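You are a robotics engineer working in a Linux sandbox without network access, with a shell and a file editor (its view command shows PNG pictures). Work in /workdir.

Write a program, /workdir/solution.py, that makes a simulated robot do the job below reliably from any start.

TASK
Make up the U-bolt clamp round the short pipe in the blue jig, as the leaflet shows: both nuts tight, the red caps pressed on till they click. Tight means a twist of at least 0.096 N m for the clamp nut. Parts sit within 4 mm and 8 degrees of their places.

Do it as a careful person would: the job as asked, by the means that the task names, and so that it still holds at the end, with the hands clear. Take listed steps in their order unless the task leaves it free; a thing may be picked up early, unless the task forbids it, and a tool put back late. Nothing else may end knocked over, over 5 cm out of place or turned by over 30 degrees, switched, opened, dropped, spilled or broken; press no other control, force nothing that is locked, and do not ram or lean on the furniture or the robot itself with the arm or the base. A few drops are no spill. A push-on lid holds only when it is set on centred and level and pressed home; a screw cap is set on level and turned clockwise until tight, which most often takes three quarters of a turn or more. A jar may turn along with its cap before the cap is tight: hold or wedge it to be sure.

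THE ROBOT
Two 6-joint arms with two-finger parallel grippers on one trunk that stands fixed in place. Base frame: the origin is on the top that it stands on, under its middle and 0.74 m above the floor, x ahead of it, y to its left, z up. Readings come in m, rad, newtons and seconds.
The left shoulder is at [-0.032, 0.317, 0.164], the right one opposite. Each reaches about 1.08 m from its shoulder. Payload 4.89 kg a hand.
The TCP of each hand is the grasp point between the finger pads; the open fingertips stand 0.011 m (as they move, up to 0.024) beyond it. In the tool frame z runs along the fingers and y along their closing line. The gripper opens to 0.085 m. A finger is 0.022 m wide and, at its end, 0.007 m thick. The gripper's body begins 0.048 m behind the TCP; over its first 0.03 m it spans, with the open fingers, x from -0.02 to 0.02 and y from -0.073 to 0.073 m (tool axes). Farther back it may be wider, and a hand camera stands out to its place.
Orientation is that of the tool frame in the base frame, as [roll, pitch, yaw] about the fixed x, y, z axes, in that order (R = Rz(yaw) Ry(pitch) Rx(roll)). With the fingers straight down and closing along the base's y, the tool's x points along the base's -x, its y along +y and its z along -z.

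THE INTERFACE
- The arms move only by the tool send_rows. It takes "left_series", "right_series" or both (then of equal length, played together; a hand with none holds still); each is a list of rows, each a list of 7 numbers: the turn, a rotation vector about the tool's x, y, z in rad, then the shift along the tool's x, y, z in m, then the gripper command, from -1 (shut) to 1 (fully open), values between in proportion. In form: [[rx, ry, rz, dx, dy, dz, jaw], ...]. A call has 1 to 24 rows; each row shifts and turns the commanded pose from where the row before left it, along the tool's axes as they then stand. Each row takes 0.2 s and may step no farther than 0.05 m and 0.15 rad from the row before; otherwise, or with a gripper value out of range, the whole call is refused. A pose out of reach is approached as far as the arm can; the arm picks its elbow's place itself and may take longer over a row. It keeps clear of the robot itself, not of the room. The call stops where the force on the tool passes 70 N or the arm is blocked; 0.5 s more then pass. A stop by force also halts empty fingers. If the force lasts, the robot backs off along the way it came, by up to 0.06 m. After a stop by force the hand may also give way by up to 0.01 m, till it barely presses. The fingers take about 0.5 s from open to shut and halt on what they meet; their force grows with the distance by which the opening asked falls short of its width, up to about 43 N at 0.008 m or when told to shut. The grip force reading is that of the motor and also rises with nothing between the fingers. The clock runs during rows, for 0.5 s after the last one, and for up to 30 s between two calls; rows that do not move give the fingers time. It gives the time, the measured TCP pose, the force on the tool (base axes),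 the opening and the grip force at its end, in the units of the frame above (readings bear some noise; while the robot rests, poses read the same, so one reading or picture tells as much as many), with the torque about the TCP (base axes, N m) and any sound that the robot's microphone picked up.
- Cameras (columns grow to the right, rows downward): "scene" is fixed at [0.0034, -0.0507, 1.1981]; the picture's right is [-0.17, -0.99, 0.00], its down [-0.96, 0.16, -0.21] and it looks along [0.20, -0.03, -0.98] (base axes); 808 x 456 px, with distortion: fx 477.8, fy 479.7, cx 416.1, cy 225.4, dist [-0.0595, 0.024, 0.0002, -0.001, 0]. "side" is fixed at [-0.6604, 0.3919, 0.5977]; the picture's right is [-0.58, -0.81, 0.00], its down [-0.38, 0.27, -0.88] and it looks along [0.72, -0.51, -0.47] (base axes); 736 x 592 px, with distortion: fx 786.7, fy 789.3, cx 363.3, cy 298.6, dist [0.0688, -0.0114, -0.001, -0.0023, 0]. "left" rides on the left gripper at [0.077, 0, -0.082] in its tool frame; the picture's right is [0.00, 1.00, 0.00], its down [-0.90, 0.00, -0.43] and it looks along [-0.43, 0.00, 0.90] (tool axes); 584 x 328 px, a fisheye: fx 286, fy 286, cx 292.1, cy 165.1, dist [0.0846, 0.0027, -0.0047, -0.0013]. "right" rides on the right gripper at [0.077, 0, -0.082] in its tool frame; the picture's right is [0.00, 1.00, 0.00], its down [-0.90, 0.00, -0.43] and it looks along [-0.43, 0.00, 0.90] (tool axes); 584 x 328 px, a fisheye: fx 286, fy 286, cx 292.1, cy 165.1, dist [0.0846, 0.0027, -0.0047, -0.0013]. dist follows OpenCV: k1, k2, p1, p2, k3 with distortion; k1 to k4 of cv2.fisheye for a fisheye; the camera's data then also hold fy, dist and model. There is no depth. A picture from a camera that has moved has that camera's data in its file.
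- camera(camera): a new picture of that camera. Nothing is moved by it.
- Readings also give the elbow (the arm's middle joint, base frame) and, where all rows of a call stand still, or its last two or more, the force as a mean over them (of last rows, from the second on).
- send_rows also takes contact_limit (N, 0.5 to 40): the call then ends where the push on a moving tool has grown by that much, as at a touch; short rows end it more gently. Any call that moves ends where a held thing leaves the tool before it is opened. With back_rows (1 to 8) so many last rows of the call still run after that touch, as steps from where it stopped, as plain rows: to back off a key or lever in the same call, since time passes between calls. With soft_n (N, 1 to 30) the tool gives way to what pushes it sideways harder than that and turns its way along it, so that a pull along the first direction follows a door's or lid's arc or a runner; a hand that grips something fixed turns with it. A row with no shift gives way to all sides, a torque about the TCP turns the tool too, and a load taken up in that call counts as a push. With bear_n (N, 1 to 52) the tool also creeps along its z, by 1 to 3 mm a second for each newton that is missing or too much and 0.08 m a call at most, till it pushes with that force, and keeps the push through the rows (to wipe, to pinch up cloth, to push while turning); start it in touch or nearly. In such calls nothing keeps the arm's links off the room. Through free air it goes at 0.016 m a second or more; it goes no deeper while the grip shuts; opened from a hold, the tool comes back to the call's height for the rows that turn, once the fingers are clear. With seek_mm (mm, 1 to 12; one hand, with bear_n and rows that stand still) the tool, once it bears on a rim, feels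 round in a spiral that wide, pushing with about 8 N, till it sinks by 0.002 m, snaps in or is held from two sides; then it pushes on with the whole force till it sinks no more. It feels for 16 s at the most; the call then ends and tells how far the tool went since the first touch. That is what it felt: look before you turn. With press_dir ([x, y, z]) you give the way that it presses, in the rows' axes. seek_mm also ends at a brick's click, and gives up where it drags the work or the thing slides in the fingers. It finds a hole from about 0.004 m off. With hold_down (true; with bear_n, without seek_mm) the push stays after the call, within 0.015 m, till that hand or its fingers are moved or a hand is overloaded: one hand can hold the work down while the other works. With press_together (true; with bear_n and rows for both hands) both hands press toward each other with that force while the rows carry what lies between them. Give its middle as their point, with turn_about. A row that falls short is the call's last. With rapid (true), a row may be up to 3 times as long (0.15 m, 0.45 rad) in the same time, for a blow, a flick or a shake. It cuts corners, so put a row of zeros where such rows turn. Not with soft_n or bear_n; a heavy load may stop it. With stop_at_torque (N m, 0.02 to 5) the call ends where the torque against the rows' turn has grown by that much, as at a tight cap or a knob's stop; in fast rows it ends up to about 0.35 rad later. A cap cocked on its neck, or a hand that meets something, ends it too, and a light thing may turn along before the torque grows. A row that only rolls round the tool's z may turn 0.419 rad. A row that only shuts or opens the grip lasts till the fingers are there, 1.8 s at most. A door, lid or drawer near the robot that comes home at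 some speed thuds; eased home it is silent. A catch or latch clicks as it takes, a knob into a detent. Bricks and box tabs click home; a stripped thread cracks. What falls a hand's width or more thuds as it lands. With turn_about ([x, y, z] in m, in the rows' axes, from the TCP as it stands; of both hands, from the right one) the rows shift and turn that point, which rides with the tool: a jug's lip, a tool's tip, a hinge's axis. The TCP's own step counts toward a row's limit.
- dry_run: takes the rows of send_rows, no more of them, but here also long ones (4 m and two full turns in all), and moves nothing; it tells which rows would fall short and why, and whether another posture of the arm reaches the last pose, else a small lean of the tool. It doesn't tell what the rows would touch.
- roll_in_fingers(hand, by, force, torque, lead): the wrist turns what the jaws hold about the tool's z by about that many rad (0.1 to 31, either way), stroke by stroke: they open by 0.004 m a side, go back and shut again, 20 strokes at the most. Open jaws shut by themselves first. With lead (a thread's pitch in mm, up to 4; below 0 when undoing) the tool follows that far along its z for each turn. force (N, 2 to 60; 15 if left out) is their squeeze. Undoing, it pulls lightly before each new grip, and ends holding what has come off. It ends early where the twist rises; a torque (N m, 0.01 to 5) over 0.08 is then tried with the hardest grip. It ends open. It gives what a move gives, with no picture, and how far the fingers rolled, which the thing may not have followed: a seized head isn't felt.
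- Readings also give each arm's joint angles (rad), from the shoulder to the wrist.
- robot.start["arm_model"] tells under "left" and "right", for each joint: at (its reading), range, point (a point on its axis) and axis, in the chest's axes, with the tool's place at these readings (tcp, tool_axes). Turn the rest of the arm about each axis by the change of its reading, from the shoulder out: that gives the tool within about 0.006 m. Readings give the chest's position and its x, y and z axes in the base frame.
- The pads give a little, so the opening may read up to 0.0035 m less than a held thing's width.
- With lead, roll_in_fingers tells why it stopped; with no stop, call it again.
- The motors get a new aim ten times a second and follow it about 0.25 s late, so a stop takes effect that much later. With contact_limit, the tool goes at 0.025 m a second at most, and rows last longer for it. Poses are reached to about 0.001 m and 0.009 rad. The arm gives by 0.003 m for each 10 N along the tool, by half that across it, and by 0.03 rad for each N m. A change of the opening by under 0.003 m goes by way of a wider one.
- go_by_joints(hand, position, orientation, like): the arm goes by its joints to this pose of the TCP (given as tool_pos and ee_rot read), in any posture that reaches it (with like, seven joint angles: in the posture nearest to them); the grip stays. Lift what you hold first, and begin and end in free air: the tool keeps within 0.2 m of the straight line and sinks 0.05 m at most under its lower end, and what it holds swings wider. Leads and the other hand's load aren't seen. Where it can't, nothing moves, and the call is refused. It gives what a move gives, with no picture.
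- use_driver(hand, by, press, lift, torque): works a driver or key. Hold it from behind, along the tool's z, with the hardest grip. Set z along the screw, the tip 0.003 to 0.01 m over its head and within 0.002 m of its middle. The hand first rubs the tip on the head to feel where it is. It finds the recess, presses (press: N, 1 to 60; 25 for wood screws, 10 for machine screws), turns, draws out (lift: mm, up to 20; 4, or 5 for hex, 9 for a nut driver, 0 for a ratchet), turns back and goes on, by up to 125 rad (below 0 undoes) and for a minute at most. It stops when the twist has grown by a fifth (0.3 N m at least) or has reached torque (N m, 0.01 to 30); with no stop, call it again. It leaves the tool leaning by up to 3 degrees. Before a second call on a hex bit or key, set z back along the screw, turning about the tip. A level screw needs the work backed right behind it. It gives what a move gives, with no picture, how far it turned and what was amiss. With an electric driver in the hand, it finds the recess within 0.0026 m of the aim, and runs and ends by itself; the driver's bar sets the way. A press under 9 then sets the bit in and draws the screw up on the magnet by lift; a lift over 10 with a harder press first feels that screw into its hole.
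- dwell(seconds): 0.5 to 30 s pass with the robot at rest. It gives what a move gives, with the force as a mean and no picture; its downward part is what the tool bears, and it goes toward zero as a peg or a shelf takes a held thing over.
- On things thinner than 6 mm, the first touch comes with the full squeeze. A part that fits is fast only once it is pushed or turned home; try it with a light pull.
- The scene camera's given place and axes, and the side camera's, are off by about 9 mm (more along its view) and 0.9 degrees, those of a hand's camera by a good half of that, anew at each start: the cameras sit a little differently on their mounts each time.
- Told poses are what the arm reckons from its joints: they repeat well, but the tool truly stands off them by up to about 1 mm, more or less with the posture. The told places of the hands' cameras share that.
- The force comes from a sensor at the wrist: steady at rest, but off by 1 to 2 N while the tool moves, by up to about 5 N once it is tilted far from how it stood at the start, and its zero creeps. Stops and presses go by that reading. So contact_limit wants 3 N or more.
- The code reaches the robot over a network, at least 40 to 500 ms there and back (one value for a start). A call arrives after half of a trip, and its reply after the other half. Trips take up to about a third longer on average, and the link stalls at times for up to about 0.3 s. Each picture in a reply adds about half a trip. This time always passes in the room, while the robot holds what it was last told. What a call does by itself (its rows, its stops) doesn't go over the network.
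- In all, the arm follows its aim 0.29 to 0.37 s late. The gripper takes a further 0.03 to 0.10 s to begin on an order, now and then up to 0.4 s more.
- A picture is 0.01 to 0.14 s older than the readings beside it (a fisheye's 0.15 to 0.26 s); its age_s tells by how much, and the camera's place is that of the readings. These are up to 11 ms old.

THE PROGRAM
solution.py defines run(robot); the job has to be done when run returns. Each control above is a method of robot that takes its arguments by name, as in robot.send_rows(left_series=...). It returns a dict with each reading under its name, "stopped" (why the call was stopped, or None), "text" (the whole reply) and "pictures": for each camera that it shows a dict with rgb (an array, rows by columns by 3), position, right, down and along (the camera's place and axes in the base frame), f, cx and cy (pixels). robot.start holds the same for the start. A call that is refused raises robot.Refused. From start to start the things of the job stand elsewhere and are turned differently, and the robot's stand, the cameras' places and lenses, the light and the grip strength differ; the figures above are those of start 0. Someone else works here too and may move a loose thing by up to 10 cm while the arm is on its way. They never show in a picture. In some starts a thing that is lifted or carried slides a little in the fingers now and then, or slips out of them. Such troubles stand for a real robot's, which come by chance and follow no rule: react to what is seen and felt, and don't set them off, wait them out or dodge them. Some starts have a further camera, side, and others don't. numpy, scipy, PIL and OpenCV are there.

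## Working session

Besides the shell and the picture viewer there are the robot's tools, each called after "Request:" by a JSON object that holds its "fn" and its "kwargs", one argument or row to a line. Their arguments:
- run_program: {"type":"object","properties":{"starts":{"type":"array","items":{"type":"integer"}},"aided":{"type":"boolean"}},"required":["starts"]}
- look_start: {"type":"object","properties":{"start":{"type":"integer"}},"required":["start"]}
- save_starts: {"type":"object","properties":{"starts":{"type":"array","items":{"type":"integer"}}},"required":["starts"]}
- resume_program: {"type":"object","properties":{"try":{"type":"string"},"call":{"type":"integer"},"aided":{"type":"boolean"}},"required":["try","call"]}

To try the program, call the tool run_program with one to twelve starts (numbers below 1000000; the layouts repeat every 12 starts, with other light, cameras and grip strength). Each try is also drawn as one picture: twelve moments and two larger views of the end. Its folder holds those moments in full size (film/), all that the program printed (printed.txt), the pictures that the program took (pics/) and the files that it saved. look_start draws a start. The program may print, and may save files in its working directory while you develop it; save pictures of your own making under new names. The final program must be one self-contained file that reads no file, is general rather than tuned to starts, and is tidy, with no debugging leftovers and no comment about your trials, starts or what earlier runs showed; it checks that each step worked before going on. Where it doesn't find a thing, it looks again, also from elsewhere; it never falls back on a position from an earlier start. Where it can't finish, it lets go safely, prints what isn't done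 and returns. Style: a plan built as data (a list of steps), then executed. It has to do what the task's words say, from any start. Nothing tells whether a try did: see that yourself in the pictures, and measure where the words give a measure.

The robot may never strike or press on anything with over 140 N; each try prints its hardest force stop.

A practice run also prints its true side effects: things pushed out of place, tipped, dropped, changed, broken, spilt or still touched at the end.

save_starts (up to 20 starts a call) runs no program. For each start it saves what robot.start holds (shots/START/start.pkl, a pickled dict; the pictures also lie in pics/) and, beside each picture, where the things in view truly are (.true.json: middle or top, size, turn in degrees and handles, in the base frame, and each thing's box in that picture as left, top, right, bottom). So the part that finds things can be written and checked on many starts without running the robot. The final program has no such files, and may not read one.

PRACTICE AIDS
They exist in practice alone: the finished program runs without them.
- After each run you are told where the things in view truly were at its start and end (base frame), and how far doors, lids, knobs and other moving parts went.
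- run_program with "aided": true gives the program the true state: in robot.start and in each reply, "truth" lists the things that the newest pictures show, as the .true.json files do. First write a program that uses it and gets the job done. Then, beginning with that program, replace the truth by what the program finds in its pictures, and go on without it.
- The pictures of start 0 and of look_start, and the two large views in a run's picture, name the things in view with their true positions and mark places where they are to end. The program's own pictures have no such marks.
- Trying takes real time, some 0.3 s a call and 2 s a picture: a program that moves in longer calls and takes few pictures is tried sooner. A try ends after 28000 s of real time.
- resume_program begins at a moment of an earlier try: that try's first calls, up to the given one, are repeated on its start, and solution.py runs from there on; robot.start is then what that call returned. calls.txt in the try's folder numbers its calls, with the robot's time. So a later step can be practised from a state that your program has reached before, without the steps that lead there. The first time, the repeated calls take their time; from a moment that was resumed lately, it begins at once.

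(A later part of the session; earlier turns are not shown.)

Request:
{"fn": "run_program", "kwargs": {
  "starts": [48,49,50,51,52,53,54,55,56,57,58,59],
  "aided": true
}}

```text
start 48: the program ran to its end; ended at 1192 s after 494 calls; force stops 0; side effects: none; picture: runs/038_start48/film.png
truly, at the start (base frame, m): u-bolt middle [0.207, 0.146, 0.051], turned -82.0 degrees; short pipe middle [0.296, 0.295, 0.021], turned 52.0 degrees; saddle middle [0.001, 0.165, 0.008], turned 68.0 degrees; clamp washer middle [0.164, -0.155, 0.027], turned -75.0 degrees; clamp washer middle [0.178, -0.209, 0.027], turned -75.0 degrees; clamp nut middle [0.131, -0.323, 0.005], turned 49.0 degrees; red thread cap middle [0.065, -0.266, 0.008], turned 102.0 degrees; clamp nut middle [0.238, 0.049, 0.005], turned -153.0 degrees; red thread cap middle [-0.004, -0.282, 0.008], turned 28.0 degrees; leaflet middle [0.413, -0.057, 0.133], turned -76.0 degrees; rack post middle [0.211, -0.614, 0.128], turned -90.0 degrees; rack post middle [0.211, -0.686, 0.128], turned -90.0 degrees; black holder middle [0.208, 0.146, 0.026], turned -82.0 degrees; washer board middle [0.171, -0.182, 0.015], turned -75.0 degrees
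truly, at the end (base frame, m): u-bolt middle [0.14, -0.029, 0.051], turned -90.0 degrees; short pipe middle [0.139, -0.03, 0.042], turned -91.0 degrees; saddle middle [0.14, -0.029, 0.063], turned -91.0 degrees; clamp washer middle [0.14, -0.001, 0.073], turned 19.0 degrees; clamp washer middle [0.139, -0.057, 0.073], turned -63.0 degrees; clamp nut middle [0.139, -0.057, 0.08], turned 29.0 degrees; red thread cap middle [0.139, -0.001, 0.094], turned 58.0 degrees; clamp nut middle [0.139, -0.001, 0.08], turned -91.0 degrees; red thread cap middle [0.139, -0.057, 0.095], turned 130.0 degrees
put the saddle over the legs: the fingers did not close squarely on the saddle
put the saddle over the legs: the saddle slipped out of the fingers
put the saddle over the legs: stopped in row 1 (right hand): the held thing left the tool; the commanded pose is now the measured one
The clamp is made up: both nuts are tight and both caps have clicked.

start 49: the program ran to its end; ended at 1085 s after 485 calls; force stops 0; side effects: none; picture: runs/038_start49/film.png
truly, at the start (base frame, m): u-bolt middle [0.136, 0.124, 0.051], turned -59.0 degrees; short pipe middle [0.292, 0.063, 0.021], turned 50.0 degrees; saddle middle [0.283, 0.229, 0.008], turned 131.0 degrees; clamp washer middle [0.246, -0.287, 0.027], turned -99.0 degrees; clamp washer middle [0.237, -0.342, 0.027], turned -99.0 degrees; clamp nut middle [0.261, -0.067, 0.005], turned 19.0 degrees; red thread cap middle [0.107, -0.029, 0.008], turned -89.0 degrees; clamp nut middle [0.046, -0.244, 0.005], turned 156.0 degrees; red thread cap middle [0.148, -0.006, 0.008], turned -65.0 degrees; leaflet middle [0.463, -0.014, 0.133], turned -87.0 degrees; washer board middle [0.241, -0.314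, 0.015], turned -99.0 degrees
truly, at the end (base frame, m): u-bolt middle [0.19, -0.081, 0.051], turned -90.0 degrees; short pipe middle [0.191, -0.08, 0.042], turned 90.0 degrees; saddle middle [0.19, -0.081, 0.063], turned 90.0 degrees; clamp washer middle [0.19, -0.052, 0.073], turned -76.0 degrees; clamp washer middle [0.19, -0.109, 0.073], turned -94.0 degrees; clamp nut middle [0.191, -0.109, 0.08], turned -151.0 degrees; red thread cap middle [0.191, -0.109, 0.094], turned 136.0 degrees; clamp nut middle [0.191, -0.053, 0.08], turned 150.0 degrees; red thread cap middle [0.192, -0.053, 0.096], turned -19.0 degrees
stand the U-bolt in the jig: the U-bolt slipped out of the fingers
The clamp is made up: both nuts are tight and both caps have clicked.

start 50: the program ran to its end; ended at 1043 s after 467 calls; force stops 0; side effects: none; picture: runs/038_start50/film.png
truly, at the start (base frame, m): u-bolt middle [0.166, 0.09, 0.051], turned -87.0 degrees; short pipe middle [0.084, 0.049, 0.021], turned 2.0 degrees; saddle middle [0.305, 0.145, 0.008], turned -149.0 degrees; clamp washer middle [0.233, -0.263, 0.027], turned -99.0 degrees; clamp washer middle [0.224, -0.319, 0.027], turned -99.0 degrees; clamp nut middle [0.341, -0.142, 0.005], turned -163.0 degrees; red thread cap middle [0.307, -0.322, 0.008], turned -111.0 degrees; clamp nut middle [0.082, -0.113, 0.005], turned 88.0 degrees; red thread cap middle [0.32, -0.387, 0.008], turned 7.0 degrees; leaflet middle [0.484, -0.165, 0.133], turned -94.0 degrees; rack post middle [0.261, -0.664, 0.128], turned -90.0 degrees; rack post middle [0.261, -0.736, 0.128], turned -90.0 degrees; washer board middle [0.229, -0.291, 0.015], turned -99.0 degrees; post holder middle [0.265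, -0.7, 0.015], turned -90.0 degrees; black holder middle [0.167, 0.09, 0.026], turned -87.0 degrees
truly, at the end (base frame, m): u-bolt middle [0.19, -0.079, 0.051], turned -90.0 degrees; short pipe middle [0.19, -0.08, 0.042], turned -90.0 degrees; saddle middle [0.189, -0.079, 0.063], turned -90.0 degrees; clamp washer middle [0.19, -0.051, 0.072], turned -92.0 degrees; clamp washer middle [0.19, -0.107, 0.074], turned -91.0 degrees; clamp nut middle [0.19, -0.107, 0.081], turned -151.0 degrees; red thread cap middle [0.19, -0.051, 0.094], turned -67.0 degrees; clamp nut middle [0.19, -0.051, 0.08], turned 28.0 degrees; red thread cap middle [0.19, -0.107, 0.095], turned 82.0 degrees
lay the pipe between its legs: neither hand can get at the pipe
The clamp is made up: both nuts are tight and both caps have clicked.

start 51: the program ran to its end; ended at 1110 s after 451 calls; force stops 0; side effects: none; picture: runs/038_start51/film.png
truly, at the start (base frame, m): u-bolt middle [0.229, 0.18, 0.051], turned -90.0 degrees; short pipe middle [0.054, 0.249, 0.021], turned -18.0 degrees; saddle middle [0.31, 0.031, 0.008], turned 48.0 degrees; clamp washer middle [0.168, -0.142, 0.027], turned -97.0 degrees; clamp washer middle [0.161, -0.197, 0.027], turned -97.0 degrees; clamp nut middle [0.178, -0.309, 0.005], turned 119.0 degrees; red thread cap middle [0.167, 0.123, 0.008], turned -132.0 degrees; clamp nut middle [-0.023, -0.097, 0.005], turned 99.0 degrees; red thread cap middle [0.322, -0.164, 0.008], turned 36.0 degrees; leaflet middle [0.471, 0.028, 0.133], turned -87.0 degrees
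truly, at the end (base frame, m): u-bolt middle [0.19, -0.03, 0.051], turned -90.0 degrees; short pipe middle [0.192, -0.03, 0.042], turned -89.0 degrees; saddle middle [0.19, -0.029, 0.063], turned 90.0 degrees; clamp washer middle [0.191, -0.001, 0.072], turned -1.0 degrees; clamp washer middle [0.191, -0.057, 0.074], turned -162.0 degrees; clamp nut middle [0.191, -0.057, 0.08], turned -149.0 degrees; red thread cap middle [0.192, -0.057, 0.095], turned -176.0 degrees; clamp nut middle [0.191, -0.001, 0.08], turned 31.0 degrees; red thread cap middle [0.192, -0.001, 0.094], turned 20.0 degrees
put the saddle over the legs: the saddle slipped out of the fingers
put the saddle over the legs: stopped in row 1 (right hand): the held thing left the tool; the commanded pose is now the measured one
The clamp is made up: both nuts are tight and both caps have clicked.

start 52: the program ran to its end; ended at 1004 s after 445 calls; force stops 0; side effects: none; picture: runs/038_start52/film.png
truly, at the start (base frame, m): u-bolt middle [0.224, 0.102, 0.051], turned -96.0 degrees; short pipe middle [0.108, 0.107, 0.021], turned 120.0 degrees; saddle middle [0.045, -0.103, 0.008], turned 112.0 degrees; clamp washer middle [0.235, -0.328, 0.027], turned -104.0 degrees; clamp washer middle [0.222, -0.382, 0.027], turned -104.0 degrees; clamp nut middle [0.081, -0.189, 0.005], turned -43.0 degrees; red thread cap middle [0.252, -0.178, 0.008], turned 34.0 degrees; clamp nut middle [0.259, 0.009, 0.005], turned -135.0 degrees; red thread cap middle [0.166, -0.217, 0.008], turned 160.0 degrees; leaflet middle [0.438, 0.011, 0.133], turned -98.0 degrees; rack post middle [0.261, -0.664, 0.128], turned -90.0 degrees; rack post middle [0.261, -0.736, 0.128], turned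 -90.0 degrees; post holder middle [0.265, -0.7, 0.015], turned -90.0 degrees; black holder middle [0.225, 0.102, 0.026], turned -96.0 degrees; yellow sign middle [0.151, -0.74, 0.03], turned -90.0 degrees; washer board middle [0.228, -0.355, 0.015], turned -104.0 degrees
truly, at the end (base frame, m): u-bolt middle [0.19, -0.08, 0.051], turned -90.0 degrees; short pipe middle [0.19, -0.08, 0.042], turned 90.0 degrees; saddle middle [0.19, -0.08, 0.063], turned 90.0 degrees; clamp washer middle [0.19, -0.052, 0.073], turned -61.0 degrees; clamp washer middle [0.191, -0.108, 0.073], turned -45.0 degrees; clamp nut middle [0.191, -0.109, 0.08], turned -31.0 degrees; red thread cap middle [0.19, -0.053, 0.095], turned 49.0 degrees; clamp nut middle [0.19, -0.053, 0.08], turned -89.0 degrees; red thread cap middle [0.191, -0.109, 0.094], turned 177.0 degrees
put the saddle over the legs: the saddle slipped out of the fingers
The clamp is made up: both nuts are tight and both caps have clicked.

start 53: the program ran to its end; ended at 1275 s after 495 calls; force stops 0; side effects: none; picture: runs/038_start53/film.png
truly, at the start (base frame, m): u-bolt middle [0.25, 0.151, 0.051], turned -76.0 degrees; short pipe middle [0.027, 0.094, 0.021], turned 95.0 degrees; saddle middle [0.375, 0.29, 0.008], turned 120.0 degrees; clamp washer middle [0.233, -0.261, 0.027], turned -93.0 degrees; clamp washer middle [0.23, -0.317, 0.027], turned -93.0 degrees; clamp nut middle [0.4, -0.342, 0.005], turned -5.0 degrees; red thread cap middle [0.194, -0.17, 0.008], turned -46.0 degrees; clamp nut middle [0.067, -0.058, 0.005], turned 100.0 degrees; red thread cap middle [0.041, -0.264, 0.008], turned 8.0 degrees; leaflet middle [0.457, -0.03, 0.133], turned -93.0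 degrees; rack post middle [0.261, -0.614, 0.128], turned -90.0 degrees; black holder middle [0.25, 0.151, 0.026], turned -76.0 degrees; rack post middle [0.261, -0.686, 0.128], turned -90.0 degrees; washer board middle [0.232, -0.289, 0.015], turned -93.0 degrees
truly, at the end (base frame, m): u-bolt middle [0.19, -0.029, 0.051], turned -91.0 degrees; short pipe middle [0.19, -0.03, 0.042], turned 89.0 degrees; saddle middle [0.19, -0.03, 0.063], turned 89.0 degrees; clamp washer middle [0.19, -0.001, 0.073], turned -17.0 degrees; clamp washer middle [0.189, -0.057, 0.073], turned -114.0 degrees; clamp nut middle [0.19, -0.001, 0.08], turned 30.0 degrees; red thread cap middle [0.19, -0.001, 0.094], turned -2.0 degrees; clamp nut middle [0.189, -0.057, 0.081], turned -45.0 degrees; red thread cap middle [0.189, -0.057, 0.095], turned 49.0 degrees
The clamp is made up: both nuts are tight and both caps have clicked.

start 54: the program ran to its end; ended at 1206 s after 629 calls; force stops 0; side effects: none; picture: runs/038_start54/film.png
truly, at the start (base frame, m): u-bolt middle [0.285, 0.073, 0.051], turned -91.0 degrees; short pipe middle [0.097, 0.16, 0.021], turned -114.0 degrees; saddle middle [0.303, -0.123, 0.008], turned -147.0 degrees; clamp washer middle [0.272, -0.242, 0.027], turned -71.0 degrees; clamp washer middle [0.289, -0.295, 0.027], turned -71.0 degrees; clamp nut middle [0.101, -0.229, 0.005], turned -173.0 degrees; red thread cap middle [0.138, -0.32, 0.008], turned -48.0 degrees; clamp nut middle [-0.019, -0.347, 0.005], turned 139.0 degrees; red thread cap middle [0.087, -0.16, 0.008], turned 76.0 degrees; rack post middle [0.261, -0.736, 0.128], turned -90.0 degrees; rack post middle [0.261, -0.664, 0.128], turned -90.0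 degrees; leaflet middle [0.483, -0.113, 0.133], turned -97.0 degrees; post holder middle [0.265, -0.7, 0.015], turned -90.0 degrees; yellow sign middle [0.151, -0.74, 0.03], turned -90.0 degrees; black holder middle [0.286, 0.073, 0.026], turned -91.0 degrees; bin rail middle [0.115, -0.74, 0.033], turned -90.0 degrees
truly, at the end (base frame, m): u-bolt middle [0.19, -0.079, 0.051], turned -90.0 degrees; short pipe middle [0.188, -0.08, 0.042], turned -89.0 degrees; saddle middle [0.19, -0.079, 0.063], turned -90.0 degrees; clamp washer middle [0.19, -0.051, 0.072], turned -125.0 degrees; clamp washer middle [0.19, -0.107, 0.073], turned -41.0 degrees; clamp nut middle [0.191, -0.051, 0.08], turned -150.0 degrees; red thread cap middle [0.002, -0.323, 0.008], turned 99.0 degrees; clamp nut middle [0.19, -0.107, 0.081], turned -31.0 degrees; red thread cap middle [0.191, -0.051, 0.095], turned 91.0 degrees
put on the right nut: neither hand can get at the nut
put on the right nut: the left arm fell short
put on the right nut: neither hand can get at the nut
put on the right nut: neither hand can get at the nut
put on the right cap: the cap slipped out of the fingers
put on the right cap: neither hand can get at the cap
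put on the right cap: neither hand can get at the cap
put on the right cap: neither hand can get at the cap
put on the right cap: neither hand can get at the cap
put on the right cap: neither hand can get at the cap
put on the right cap: neither hand can get at the cap
put on the right cap: neither hand can get at the cap
Not done: put on the right cap; press the left cap till it clicks; press the right cap till it clicks; set the clamp upright

start 55: the program ran to its end; ended at 1139 s after 482 calls; force stops 0; side effects: none; picture: runs/038_start55/film.png
truly, at the start (base frame, m): u-bolt middle [0.287, 0.115, 0.051], turned -88.0 degrees; short pipe middle [0.278, -0.01, 0.021], turned -1.0 degrees; saddle middle [0.063, -0.096, 0.008], turned -45.0 degrees; clamp washer middle [0.302, -0.264, 0.027], turned -74.0 degrees; clamp washer middle [0.318, -0.318, 0.027], turned -74.0 degrees; clamp nut middle [-0.018, -0.178, 0.005], turned -38.0 degrees; red thread cap middle [0.291, -0.123, 0.008], turned 81.0 degrees; clamp nut middle [0.291, -0.166, 0.005], turned 39.0 degrees; red thread cap middle [0.116, -0.304, 0.008], turned -11.0 degrees; rack post middle [0.261, -0.664, 0.128], turned -90.0 degrees; leaflet middle [0.459, 0.036, 0.133], turned -89.0 degrees; rack post middle [0.261, -0.736, 0.128], turned -90.0 degrees; black holder middle [0.287, 0.115, 0.026], turned -88.0 degrees; post holder middle [0.265, -0.7, 0.015], turned -90.0 degrees; washer board middle [0.31, -0.291, 0.015], turned -74.0 degrees; yellow sign middle [0.151, -0.74, 0.03], turned -90.0 degrees
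truly, at the end (base frame, m): u-bolt middle [0.191, -0.079, 0.051], turned -90.0 degrees; short pipe middle [0.191, -0.08, 0.042], turned 88.0 degrees; saddle middle [0.191, -0.079, 0.063], turned -91.0 degrees; clamp washer middle [0.19, -0.051, 0.073], turned 53.0 degrees; clamp washer middle [0.19, -0.107, 0.073], turned 60.0 degrees; clamp nut middle [0.191, -0.107, 0.081], turned -89.0 degrees; red thread cap middle [0.191, -0.051, 0.094], turned -143.0 degrees; clamp nut middle [0.191, -0.051, 0.08], turned 31.0 degrees; red thread cap middle [0.192, -0.107, 0.095], turned 96.0 degrees
put on the left nut: the nut is not where it was seen
The clamp is made up: both nuts are tight and both caps have clicked.

start 56: the program ran to its end; ended at 1742 s after 891 calls; force stops 0; side effects: none; picture: runs/038_start56/film.png
truly, at the start (base frame, m): u-bolt middle [0.157, 0.113, 0.051], turned -63.0 degrees; short pipe middle [0.245, 0.042, 0.021], turned -111.0 degrees; saddle middle [0.06, 0.255, 0.008], turned 143.0 degrees; clamp washer middle [0.25, -0.281, 0.027], turned -76.0 degrees; clamp washer middle [0.264, -0.336, 0.027], turned -76.0 degrees; clamp nut middle [0.088, -0.069, 0.005], turned -13.0 degrees; red thread cap middle [0.154, -0.219, 0.008], turned 162.0 degrees; clamp nut middle [0.052, -0.273, 0.005], turned 147.0 degrees; red thread cap middle [0.282, -0.094, 0.008], turned 164.0 degrees; leaflet middle [0.446, -0.094, 0.133], turned -81.0 degrees; rack post middle [0.261, -0.664, 0.128], turned -90.0 degrees; rack post middle [0.261, -0.736, 0.128], turned -90.0 degrees
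truly, at the end (base frame, m): u-bolt middle [0.19, -0.08, 0.051], turned -91.0 degrees; short pipe middle [0.192, -0.08, 0.042], turned -89.0 degrees; saddle middle [0.19, -0.081, 0.063], turned 91.0 degrees; clamp washer middle [0.19, -0.053, 0.074], turned 58.0 degrees; clamp washer middle [0.19, -0.109, 0.072], turned -26.0 degrees; clamp nut middle [0.19, -0.109, 0.079], turned 15.0 degrees; red thread cap middle [0.259, -0.141, 0.008], turned 12.0 degrees; clamp nut middle [0.191, -0.053, 0.081], turned -150.0 degrees; red thread cap middle [0.191, -0.054, 0.097], turned -151.0 degrees
put on the right cap: the cap slipped out of the fingers
put on the right cap: stopped in row 1 (left hand): the held thing left the tool; the commanded pose is now the measured one
put on the right cap: the cap does not go down onto its seat
put on the right cap: the cap does not go down onto its seat
put on the right cap: the cap does not go down onto its seat
put on the right cap: the cap does not go down onto its seat
put on the right cap: the cap does not go down onto its seat
put on the right cap: the cap does not go down onto its seat
Not done: put on the right cap; press the left cap till it clicks; press the right cap till it clicks; set the clamp upright

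start 57: the program ran to its end; ended at 1127 s after 431 calls; force stops 0; side effects: none; picture: runs/038_start57/film.png
truly, at the start (base frame, m): u-bolt middle [0.201, 0.088, 0.051], turned -61.0 degrees; short pipe middle [0.316, 0.292, 0.021], turned 110.0 degrees; saddle middle [0.319, 0.187, 0.008], turned 80.0 degrees; clamp washer middle [0.216, -0.274, 0.027], turned -90.0 degrees; clamp washer middle [0.216, -0.33, 0.027], turned -90.0 degrees; clamp nut middle [0.004, -0.281, 0.005], turned -58.0 degrees; red thread cap middle [0.234, -0.211, 0.008], turned 43.0 degrees; clamp nut middle [0.129, -0.259, 0.005], turned 89.0 degrees; red thread cap middle [0.241, -0.176, 0.008], turned 2.0 degrees; leaflet middle [0.472, -0.113, 0.133], turned -89.0 degrees; rack post middle [0.261, -0.664, 0.128], turned -90.0 degrees; black holder middle [0.201, 0.088, 0.026], turned -61.0 degrees; rack post middle [0.261, -0.736, 0.128], turned -90.0 degrees
truly, at the end (base frame, m): u-bolt middle [0.19, -0.08, 0.051], turned -90.0 degrees; short pipe middle [0.19, -0.08, 0.042], turned 89.0 degrees; saddle middle [0.19, -0.081, 0.063], turned 89.0 degrees; clamp washer middle [0.19, -0.053, 0.074], turned -58.0 degrees; clamp washer middle [0.19, -0.109, 0.072], turned -95.0 degrees; clamp nut middle [0.191, -0.053, 0.08], turned -29.0 degrees; red thread cap middle [0.191, -0.109, 0.094], turned 29.0 degrees; clamp nut middle [0.191, -0.109, 0.08], turned 149.0 degrees; red thread cap middle [0.191, -0.053, 0.095], turned 15.0 degrees
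put on the left nut: the nut slipped out of the fingers
The clamp is made up: both nuts are tight and both caps have clicked.

start 58: the program ran to its end; ended at 1122 s after 485 calls; force stops 0; side effects: none; picture: runs/038_start58/film.png
truly, at the start (base frame, m): u-bolt middle [0.26, 0.151, 0.051], turned -72.0 degrees; short pipe middle [0.371, 0.317, 0.021], turned -90.0 degrees; saddle middle [0.054, 0.109, 0.008], turned 76.0 degrees; clamp washer middle [0.232, -0.222, 0.027], turned -114.0 degrees; clamp washer middle [0.209, -0.274, 0.027], turned -114.0 degrees; clamp nut middle [0.259, -0.117, 0.005], turned -169.0 degrees; red thread cap middle [0.023, -0.109, 0.008], turned -51.0 degrees; clamp nut middle [0.1, -0.11, 0.005], turned -72.0 degrees; red thread cap middle [0.11, -0.026, 0.008], turned 109.0 degrees; leaflet middle [0.459, -0.069, 0.133], turned -87.0 degrees; black holder middle [0.26, 0.151, 0.026], turned -72.0 degrees; rack post middle [0.261, -0.614, 0.128], turned -90.0 degrees; washer board middle [0.22, -0.248, 0.015], turned -114.0 degrees
truly, at the end (base frame, m): u-bolt middle [0.19, -0.03, 0.051], turned -90.0 degrees; short pipe middle [0.192, -0.03, 0.042], turned -89.0 degrees; saddle middle [0.19, -0.031, 0.063], turned 90.0 degrees; clamp washer middle [0.19, -0.003, 0.073], turned -9.0 degrees; clamp washer middle [0.19, -0.059, 0.073], turned -93.0 degrees; clamp nut middle [0.191, -0.003, 0.081], turned 91.0 degrees; red thread cap middle [0.192, -0.003, 0.095], turned -126.0 degrees; clamp nut middle [0.191, -0.059, 0.079], turned 149.0 degrees; red thread cap middle [0.191, -0.059, 0.094], turned 125.0 degrees
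put on the left nut: the fingers did not close squarely on the nut
The clamp is made up: both nuts are tight and both caps have clicked.

start 59: the program ran to its end; ended at 1074 s after 438 calls; force stops 0; side effects: none; picture: runs/038_start59/film.png
truly, at the start (base frame, m): u-bolt middle [0.171, 0.108, 0.051], turned -120.0 degrees; short pipe middle [0.04, 0.274, 0.021], turned -8.0 degrees; saddle middle [0.329, 0.287, 0.008], turned 5.0 degrees; clamp washer middle [0.087, -0.245, 0.027], turned -51.0 degrees; clamp washer middle [0.122, -0.288, 0.027], turned -51.0 degrees; clamp nut middle [0.078, -0.129, 0.005], turned 16.0 degrees; red thread cap middle [0.082, -0.089, 0.008], turned -25.0 degrees; clamp nut middle [0.277, -0.163, 0.005], turned -121.0 degrees; red thread cap middle [0.235, -0.405, 0.008], turned 140.0 degrees; leaflet middle [0.428, -0.063, 0.133], turned -95.0 degrees; black holder middle [0.171, 0.107, 0.026], turned -120.0 degrees
truly, at the end (base frame, m): u-bolt middle [0.19, -0.081, 0.051], turned -90.0 degrees; short pipe middle [0.19, -0.08, 0.042], turned -89.0 degrees; saddle middle [0.19, -0.081, 0.063], turned -90.0 degrees; clamp washer middle [0.19, -0.053, 0.073], turned -121.0 degrees; clamp washer middle [0.191, -0.109, 0.073], turned -91.0 degrees; clamp nut middle [0.191, -0.053, 0.081], turned 28.0 degrees; red thread cap middle [0.191, -0.054, 0.096], turned 21.0 degrees; clamp nut middle [0.191, -0.109, 0.08], turned -151.0 degrees; red thread cap middle [0.192, -0.109, 0.094], turned 156.0 degrees
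The clamp is made up: both nuts are tight and both caps have clicked.
```

```bash
cd /workdir; awk '/^STEP put on the right cap/{p=1} p{print}' runs/038_start56/log.txt | grep -v "keep.*\(board\|holder\|rest\)" | head -110 | cut -c1-175
```

```text
STEP put on the right cap #386
#387 jaws<may_descend<choose_grasp l 984.5 cpu49 [215.9 -19.7 139.3] F [-0.4, 0.2, -0.7] op 0.0336 0.1  
GRASP cap left 0 plain roomy [ 154. -220.   27.] [ 0.  0. -1.]
#390 follow<travel<pick_up l 987.2 cpu49 [ 153.1 -219.6  148.7] F [-0.3, 1.0, 0.0] op 0.0336 0.0  
#391 look pick_up<pick_up<fetch
    keep v391 cap [ 153.9 -219.4] 0.85 err 0.4
#392 feel<pick_up<pick_up l 992.6 cpu49 [ 153.6 -220.3   73.2] F [-0.1, 0.2, 0.4] op 0.0336 0.1  
#393 look pick_up<pick_up<fetch
    keep v393 cap [ 154.2 -219.7] 0.86 err 0.7
#394 feel<pick_up<pick_up l 994.2 cpu49 [ 153.6 -220.3   73.2] F [0.1, 0.1, -0.1] op 0.0336 0.1  
    AIM [ 154.2 -219.7   67.5]
#395 glide<settle<settle l 995.5 cpu49 [ 153.6 -220.1   68.2] F [-0.2, 0.9, 0.4] op 0.0336 0.2  
#396 glide<settle<settle l 996.8 cpu49 [ 154.2 -219.5   68.1] F [-0.7, 0.5, -0.3] op 0.0336 0.1  
#397 feel<pick_up<pick_up l 999.9 cpu49 [ 154.5 -219.7   27.3] F [-0.8, 0.2, 0.2] op 0.0336 0.1  
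#398 jaws<close_on<pick_up l 1001.2 cpu49 [ 154.5 -219.7   27.4] F [-0.7, 0.6, 0.6] op 0.016 40.8  
#399 glide<pick_up<pick_up l 1003.0 cpu49 [ 154.6 -219.9   47.8] F [-0.2, 0.8, -0.5] op 0.016 41.0  
#400 glide<rise<pick_up l 1005.1 cpu49 [ 154.4 -219.2  149.6] F [-0.4, 0.4, -0.5] op 0.0053 0.1  {'heard': 'thud'}
SETBACK the cap slipped out of the fingers
#401 jaws<release<back_off l 1006.0 cpu49 [ 154.4 -219.3  149.4] F [-0.5, 0.4, -0.2] op 0.0053 0.0 stopped in row 1 (left hand): the held thing left the tool; the commanded po
SETBACK stopped in row 1 (left hand): the held thing left the tool; the commanded pose is now the measured one
#402 jaws<release<back_off l 1007.1 cpu49 [ 154.4 -219.3  149.5] F [-0.3, 0.7, -0.4] op 0.0053 0.1  
#403 glide<rise<back_off l 1008.4 cpu49 [ 154.4 -219.2  150.1] F [-0.5, 0.4, -0.5] op 0.0053 0.1  
#404 follow<travel<search l 1011.9 cpu51 [ 199.9 -279.6  200. ] F [-1.0, 0.7, -1.0] op 0.0053 0.1  
#405 look search<fetch<mount
    scan v405 cap [ 251.2 -155.6] 0.67 err 1.9
    scan v405 cap [ 250.8 -156.2] 0.53 err 1.1
#406 jaws<may_descend<choose_grasp l 1014.3 cpu52 [ 200.1 -279.5  200. ] F [-0.9, 0.0, -1.2] op 0.0332 0.0  
GRASP cap left 0 plain roomy [ 251. -156.   27.] [ 0.  0. -1.]
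#409 follow<travel<pick_up l 1017.8 cpu52 [ 251.2 -155.5  149.8] F [-0.7, 0.5, 0.0] op 0.0332 0.0  
#410 look pick_up<pick_up<fetch
    keep v410 cap [ 250.8 -156.6] 0.58 err 0.8
#411 feel<pick_up<pick_up l 1023.4 cpu52 [ 251.7 -157.2   71.9] F [-0.4, 0.7, 0.2] op 0.0332 0.0  
#412 look pick_up<pick_up<fetch
    keep v412 cap [ 250.8 -157.2] 0.55 err 0.8
#413 feel<pick_up<pick_up l 1025.2 cpu52 [ 251.3 -157.6   71.9] F [-0.6, 0.5, 0.2] op 0.0332 0.1  
    AIM [ 250.8 -157.2   67.5]
#414 glide<settle<settle l 1026.5 cpu52 [ 251.3 -157.8   66.7] F [-0.1, 0.7, 0.5] op 0.0332 0.1  
#415 glide<settle<settle l 1027.8 cpu52 [ 251.4 -157.8   67.8] F [-0.3, 0.3, -0.1] op 0.0332 0.1  
#416 glide<settle<settle l 1029.1 cpu52 [ 250.7 -157.2   67.7] F [0.0, 0.5, -0.4] op 0.0332 0.1  
#417 feel<pick_up<pick_up l 1032.2 cpu52 [ 250.5 -157.    27.3] F [-0.5, 0.4, 0.5] op 0.0332 0.1  
#418 jaws<close_on<pick_up l 1033.5 cpu52 [ 250.5 -156.9   27.2] F [-0.4, 0.2, 0.0] op 0.0155 42.9  
#419 glide<pick_up<pick_up l 1035.3 cpu52 [ 250.6 -157.1   47.3] F [-0.6, 0.4, -0.7] op 0.0155 42.7  
#420 glide<rise<pick_up l 1037.4 cpu52 [ 250.6 -156.9  149.3] F [-0.4, 0.6, -0.8] op 0.0155 42.4  
#422 follow<travel<insert l 1040.7 cpu52 [ 189.8 -107.9  148.9] F [0.2, 0.6, -0.8] op 0.0155 42.9  
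#423 look insert<mount<carry_out
    FIT measure_grip v423 cap 0.58 d [-1.1 -0.1 -0. ] [0. 0. 0.] true-fit [ 1.9  0.1 -0.1] tilt 180
    GRIP cap est [-1.1 -0.1 -0.3] true-est [ 1.9  0.1 -0.1] tilt 180 yaw 11 toolx [-1. -0.]
    FIT measure_studs v423 U-bolt 0.69 d [-0.3  0.4  0. ] [0.  0.  0.2] true-fit [ 0.2 -0.7 -0.1] tilt 0
#424 glide<insert<mount l 1042.4 cpu52 [ 188.7 -106.4  148.6] F [-0.5, 0.3, -0.6] op 0.0155 43.0  
    AIM [ 188.8 -107.2  131.2]
#425 glide<settle<settle l 1043.7 cpu52 [ 188.7 -107.   131. ] F [-0.3, 0.4, 0.0] op 0.0155 42.7  
#426 feel<lower<lower l 1046.2 cpu52 [ 188.4 -107.4  122.8] F [-0.4, 0.0, 1.0] op 0.0155 42.4 TOUCH 
    LOWER cap left 7.6
#427 glide<rise<insert l 1047.7 cpu52 [ 188.6 -107.4  148.9] F [-0.8, 0.3, -0.9] op 0.0155 42.5  
#428 follow<travel<insert l 1049.0 cpu52 [ 189.2 -106.7  148.9] F [-0.9, 0.6, -0.4] op 0.0155 42.6  
#429 look insert<mount<carry_out
    FIT measure_grip v429 cap 0.58 d [ 0.   0.1 -0. ] [0. 0. 0.] true-fit [ 2.3 -0.2 -0.1] tilt 180
    GRIP cap est [-1.  -0.  -0.3] true-est [ 2.3 -0.2 -0.1] tilt 180 yaw 11 toolx [-1. -0.]
    FIT measure_studs v429 U-bolt 0.66 d [ 0.3 -0.6  0. ] [ 0.   0.  -0.5] true-fit [-0.4  0.3 -0.1] tilt 0
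#430 glide<insert<mount l 1050.6 cpu52 [ 189.  -109.1  149.3] F [-0.6, 0.8, -0.4] op 0.0155 42.6  
    AIM [ 189.1 -108.3  131.2]
#431 glide<settle<settle l 1051.9 cpu52 [ 189.1 -109.2  131.9] F [-0.7, 0.6, 0.4] op 0.0155 42.8  
#432 glide<settle<settle l 1053.2 cpu52 [ 189.  -108.2  130.9] F [-0.7, 0.3, -0.5] op 0.0155 42.6  
#433 feel<lower<lower l 1055.7 cpu52 [ 189.1 -108.2  122.6] F [0.0, 0.4, 1.4] op 0.0155 42.9 TOUCH 
    LOWER cap left 7.4
#434 glide<rise<insert l 1057.2 cpu52 [ 188.9 -108.   148.9] F [-0.1, 0.5, -0.2] op 0.0155 43.2  
#435 follow<travel<insert l 1058.5 cpu52 [ 188.8 -108.1  148.9] F [-0.6, 0.1, -0.5] op 0.0155 42.1  
#436 look insert<mount<carry_out
    FIT measure_grip v436 cap 0.65 d [-0. -0. -0.] [0. 0. 0.] true-fit [ 1.8  0.1 -0.1] tilt 179
    GRIP cap est [-1.  -0.1 -0.3] true-est [ 1.8  0.1 -0.1] tilt 179 yaw 11 toolx [-1. -0.]
    FIT measure_studs v436 U-bolt 0.69 d [ 0.  -1.1  0. ] [0. 0. 0.] true-fit [-0.1  0.8 -0.1] tilt 1
#437 glide<insert<mount l 1060.2 cpu53 [ 190.  -108.1  148.7] F [-0.8, 0.4, -0.6] op 0.0155 42.4  
    AIM [ 190.1 -108.7  131.2]
#438 glide<settle<settle l 1061.4 cpu53 [ 190.1 -108.1  131.1] F [-0.6, 0.4, 0.3] op 0.0155 42.6  
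#439 glide<settle<settle l 1062.7 cpu53 [ 190.1 -108.1  131.3] F [-0.6, 0.4, 0.0] op 0.0155 42.6  
#440 glide<settle<settle l 1064.0 cpu53 [ 190.1 -108.1  131.3] F [-0.8, 0.3, 0.2] op 0.0155 42.7  
#441 glide<settle<settle l 1065.2 cpu53 [ 190.1 -109.3  131.2] F [-0.3, 0.4, 0.0] op 0.0155 42.1  
#442 feel<lower<lower l 1067.8 cpu53 [ 190.3 -109.2  122.7] F [-0.6, 0.5, 1.5] op 0.0155 42.9 TOUCH 
    LOWER cap left 7.5
#443 glide<rise<insert l 1069.3 cpu53 [ 190.1 -109.3  148.5] F [-0.5, 0.6, -0.8] op 0.0155 42.0  
#444 follow<travel<insert l 1070.6 cpu53 [ 188.8 -107.8  148.3] F [0.2, 0.2, -0.5] op 0.0155 42.7  
#445 look insert<mount<carry_out
    FIT measure_grip v445 cap 0.62 d [ 0. -0. -0.] [0. 0. 0.] true-fit [ 1.8 -0.2 -0.7] tilt 179
    GRIP cap est [-1.  -0.1 -0.3] true-est [ 1.8 -0.2 -0.7] tilt 179 yaw 11 toolx [-1. -0.]
    FIT measure_studs v445 U-bolt 0.67 d [-0.1 -0.5  0. ] [ 0.   0.  -0.2] true-fit [ 0.1  0.2 -0.1] tilt 1
#446 glide<insert<mount l 1072.3 cpu53 [ 188.  -108.5  149.4] F [-0.3, 0.5, -0.5] op 0.0155 42.5  
    AIM [ 187.8 -108.1  131.2]
#447 glide<settle<settle l 1073.5 cpu53 [ 187.6 -108.3  131.6] F [-0.7, 0.4, 0.1] op 0.0155 42.2  
#448 feel<lower<lower l 1076.0 cpu53 [ 187.8 -108.6  122.5] F [-0.3, 0.4, 0.6] op 0.0155 42.8 TOUCH 
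    LOWER cap left 7.3
#449 glide<rise<insert l 1077.5 cpu53 [ 188.2 -107.6  149.4] F [-0.3, 0.7, -1.0] op 0.0155 42.1  
#450 follow<travel<insert l 1078.8 cpu53 [ 189.1 -107.2  149.3] F [-0.7, 0.4, -0.6] op 0.0155 42.8  
#451 look insert<mount<carry_out
    FIT measure_grip v451 cap 0.58 d [-0.  0. -0.] [0. 0. 0.] true-fit [ 2.   0.3 -0.7] tilt 179
    GRIP cap est [-1.  -0.1 -0.3] true-est [ 2.   0.3 -0.7] tilt 179 yaw 11 toolx [-1. -0.]
    FIT measure_studs v451 U-bolt 0.65 d [-0.1 -1.2  0. ] [ 0.   0.  -0.1] true-fit [ 0.   0.9 -0.1] tilt 1
#452 glide<insert<mount l 1080.5 cpu53 [ 189.  -107.2  149.2] F [-0.6, 0.3, -0.8] op 0.0155 42.6  
    AIM [ 188.9 -107.8  131.2]
#453 glide<settle<settle l 1081.8 cpu53 [ 189.2 -107.4  130.4] F [-0.3, 0.1, 0.0] op 0.0155 42.9  
#454 glide<settle<settle l 1083.0 cpu53 [ 189.1 -107.4  131.7] F [-0.3, -0.1, -0.3] op 0.0155 42.6  
#455 glide<settle<settle l 1084.3 cpu53 [ 189.1 -107.4  131.6] F [0.0, 0.3, -0.3] op 0.0155 43.0  
#456 glide<settle<settle l 1085.6 cpu53 [ 188.5 -108.2  130.6] F [-0.3, 0.5, -0.2] op 0.0155 43.2  
#457 feel<lower<lower l 1087.9 cpu53 [ 189.  -108.8  122.5] F [-0.2, -0.1, 0.8] op 0.0155 42.9 TOUCH 
    LOWER cap left 7.3
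#458 glide<rise<insert l 1089.4 cpu53 [ 188.9 -108.5  148.6] F [-0.5, 0.5, -1.1] op 0.0155 42.0  
#459 follow<travel<insert l 1090.7 cpu53 [ 188.9 -107.4  148.7] F [-0.2, 0.2, 0.0] op 0.0155 42.6  
#460 look insert<mount<carry_out
    FIT measure_grip v460 cap 0.61 d [-0.  0. -0.] [0. 0. 0.] true-fit [ 1.9  0.4 -0.3] tilt 179
    GRIP cap est [-1.1 -0.  -0.3] true-est [ 1.9  0.4 -0.3] tilt 179 yaw 11 toolx [-1. -0.]
    FIT measure_studs v460 U-bolt 0.67 d [-0. -1.  0.] [ 0.  0. -0.] true-fit [-0.1  0.7 -0.1] tilt 1
```

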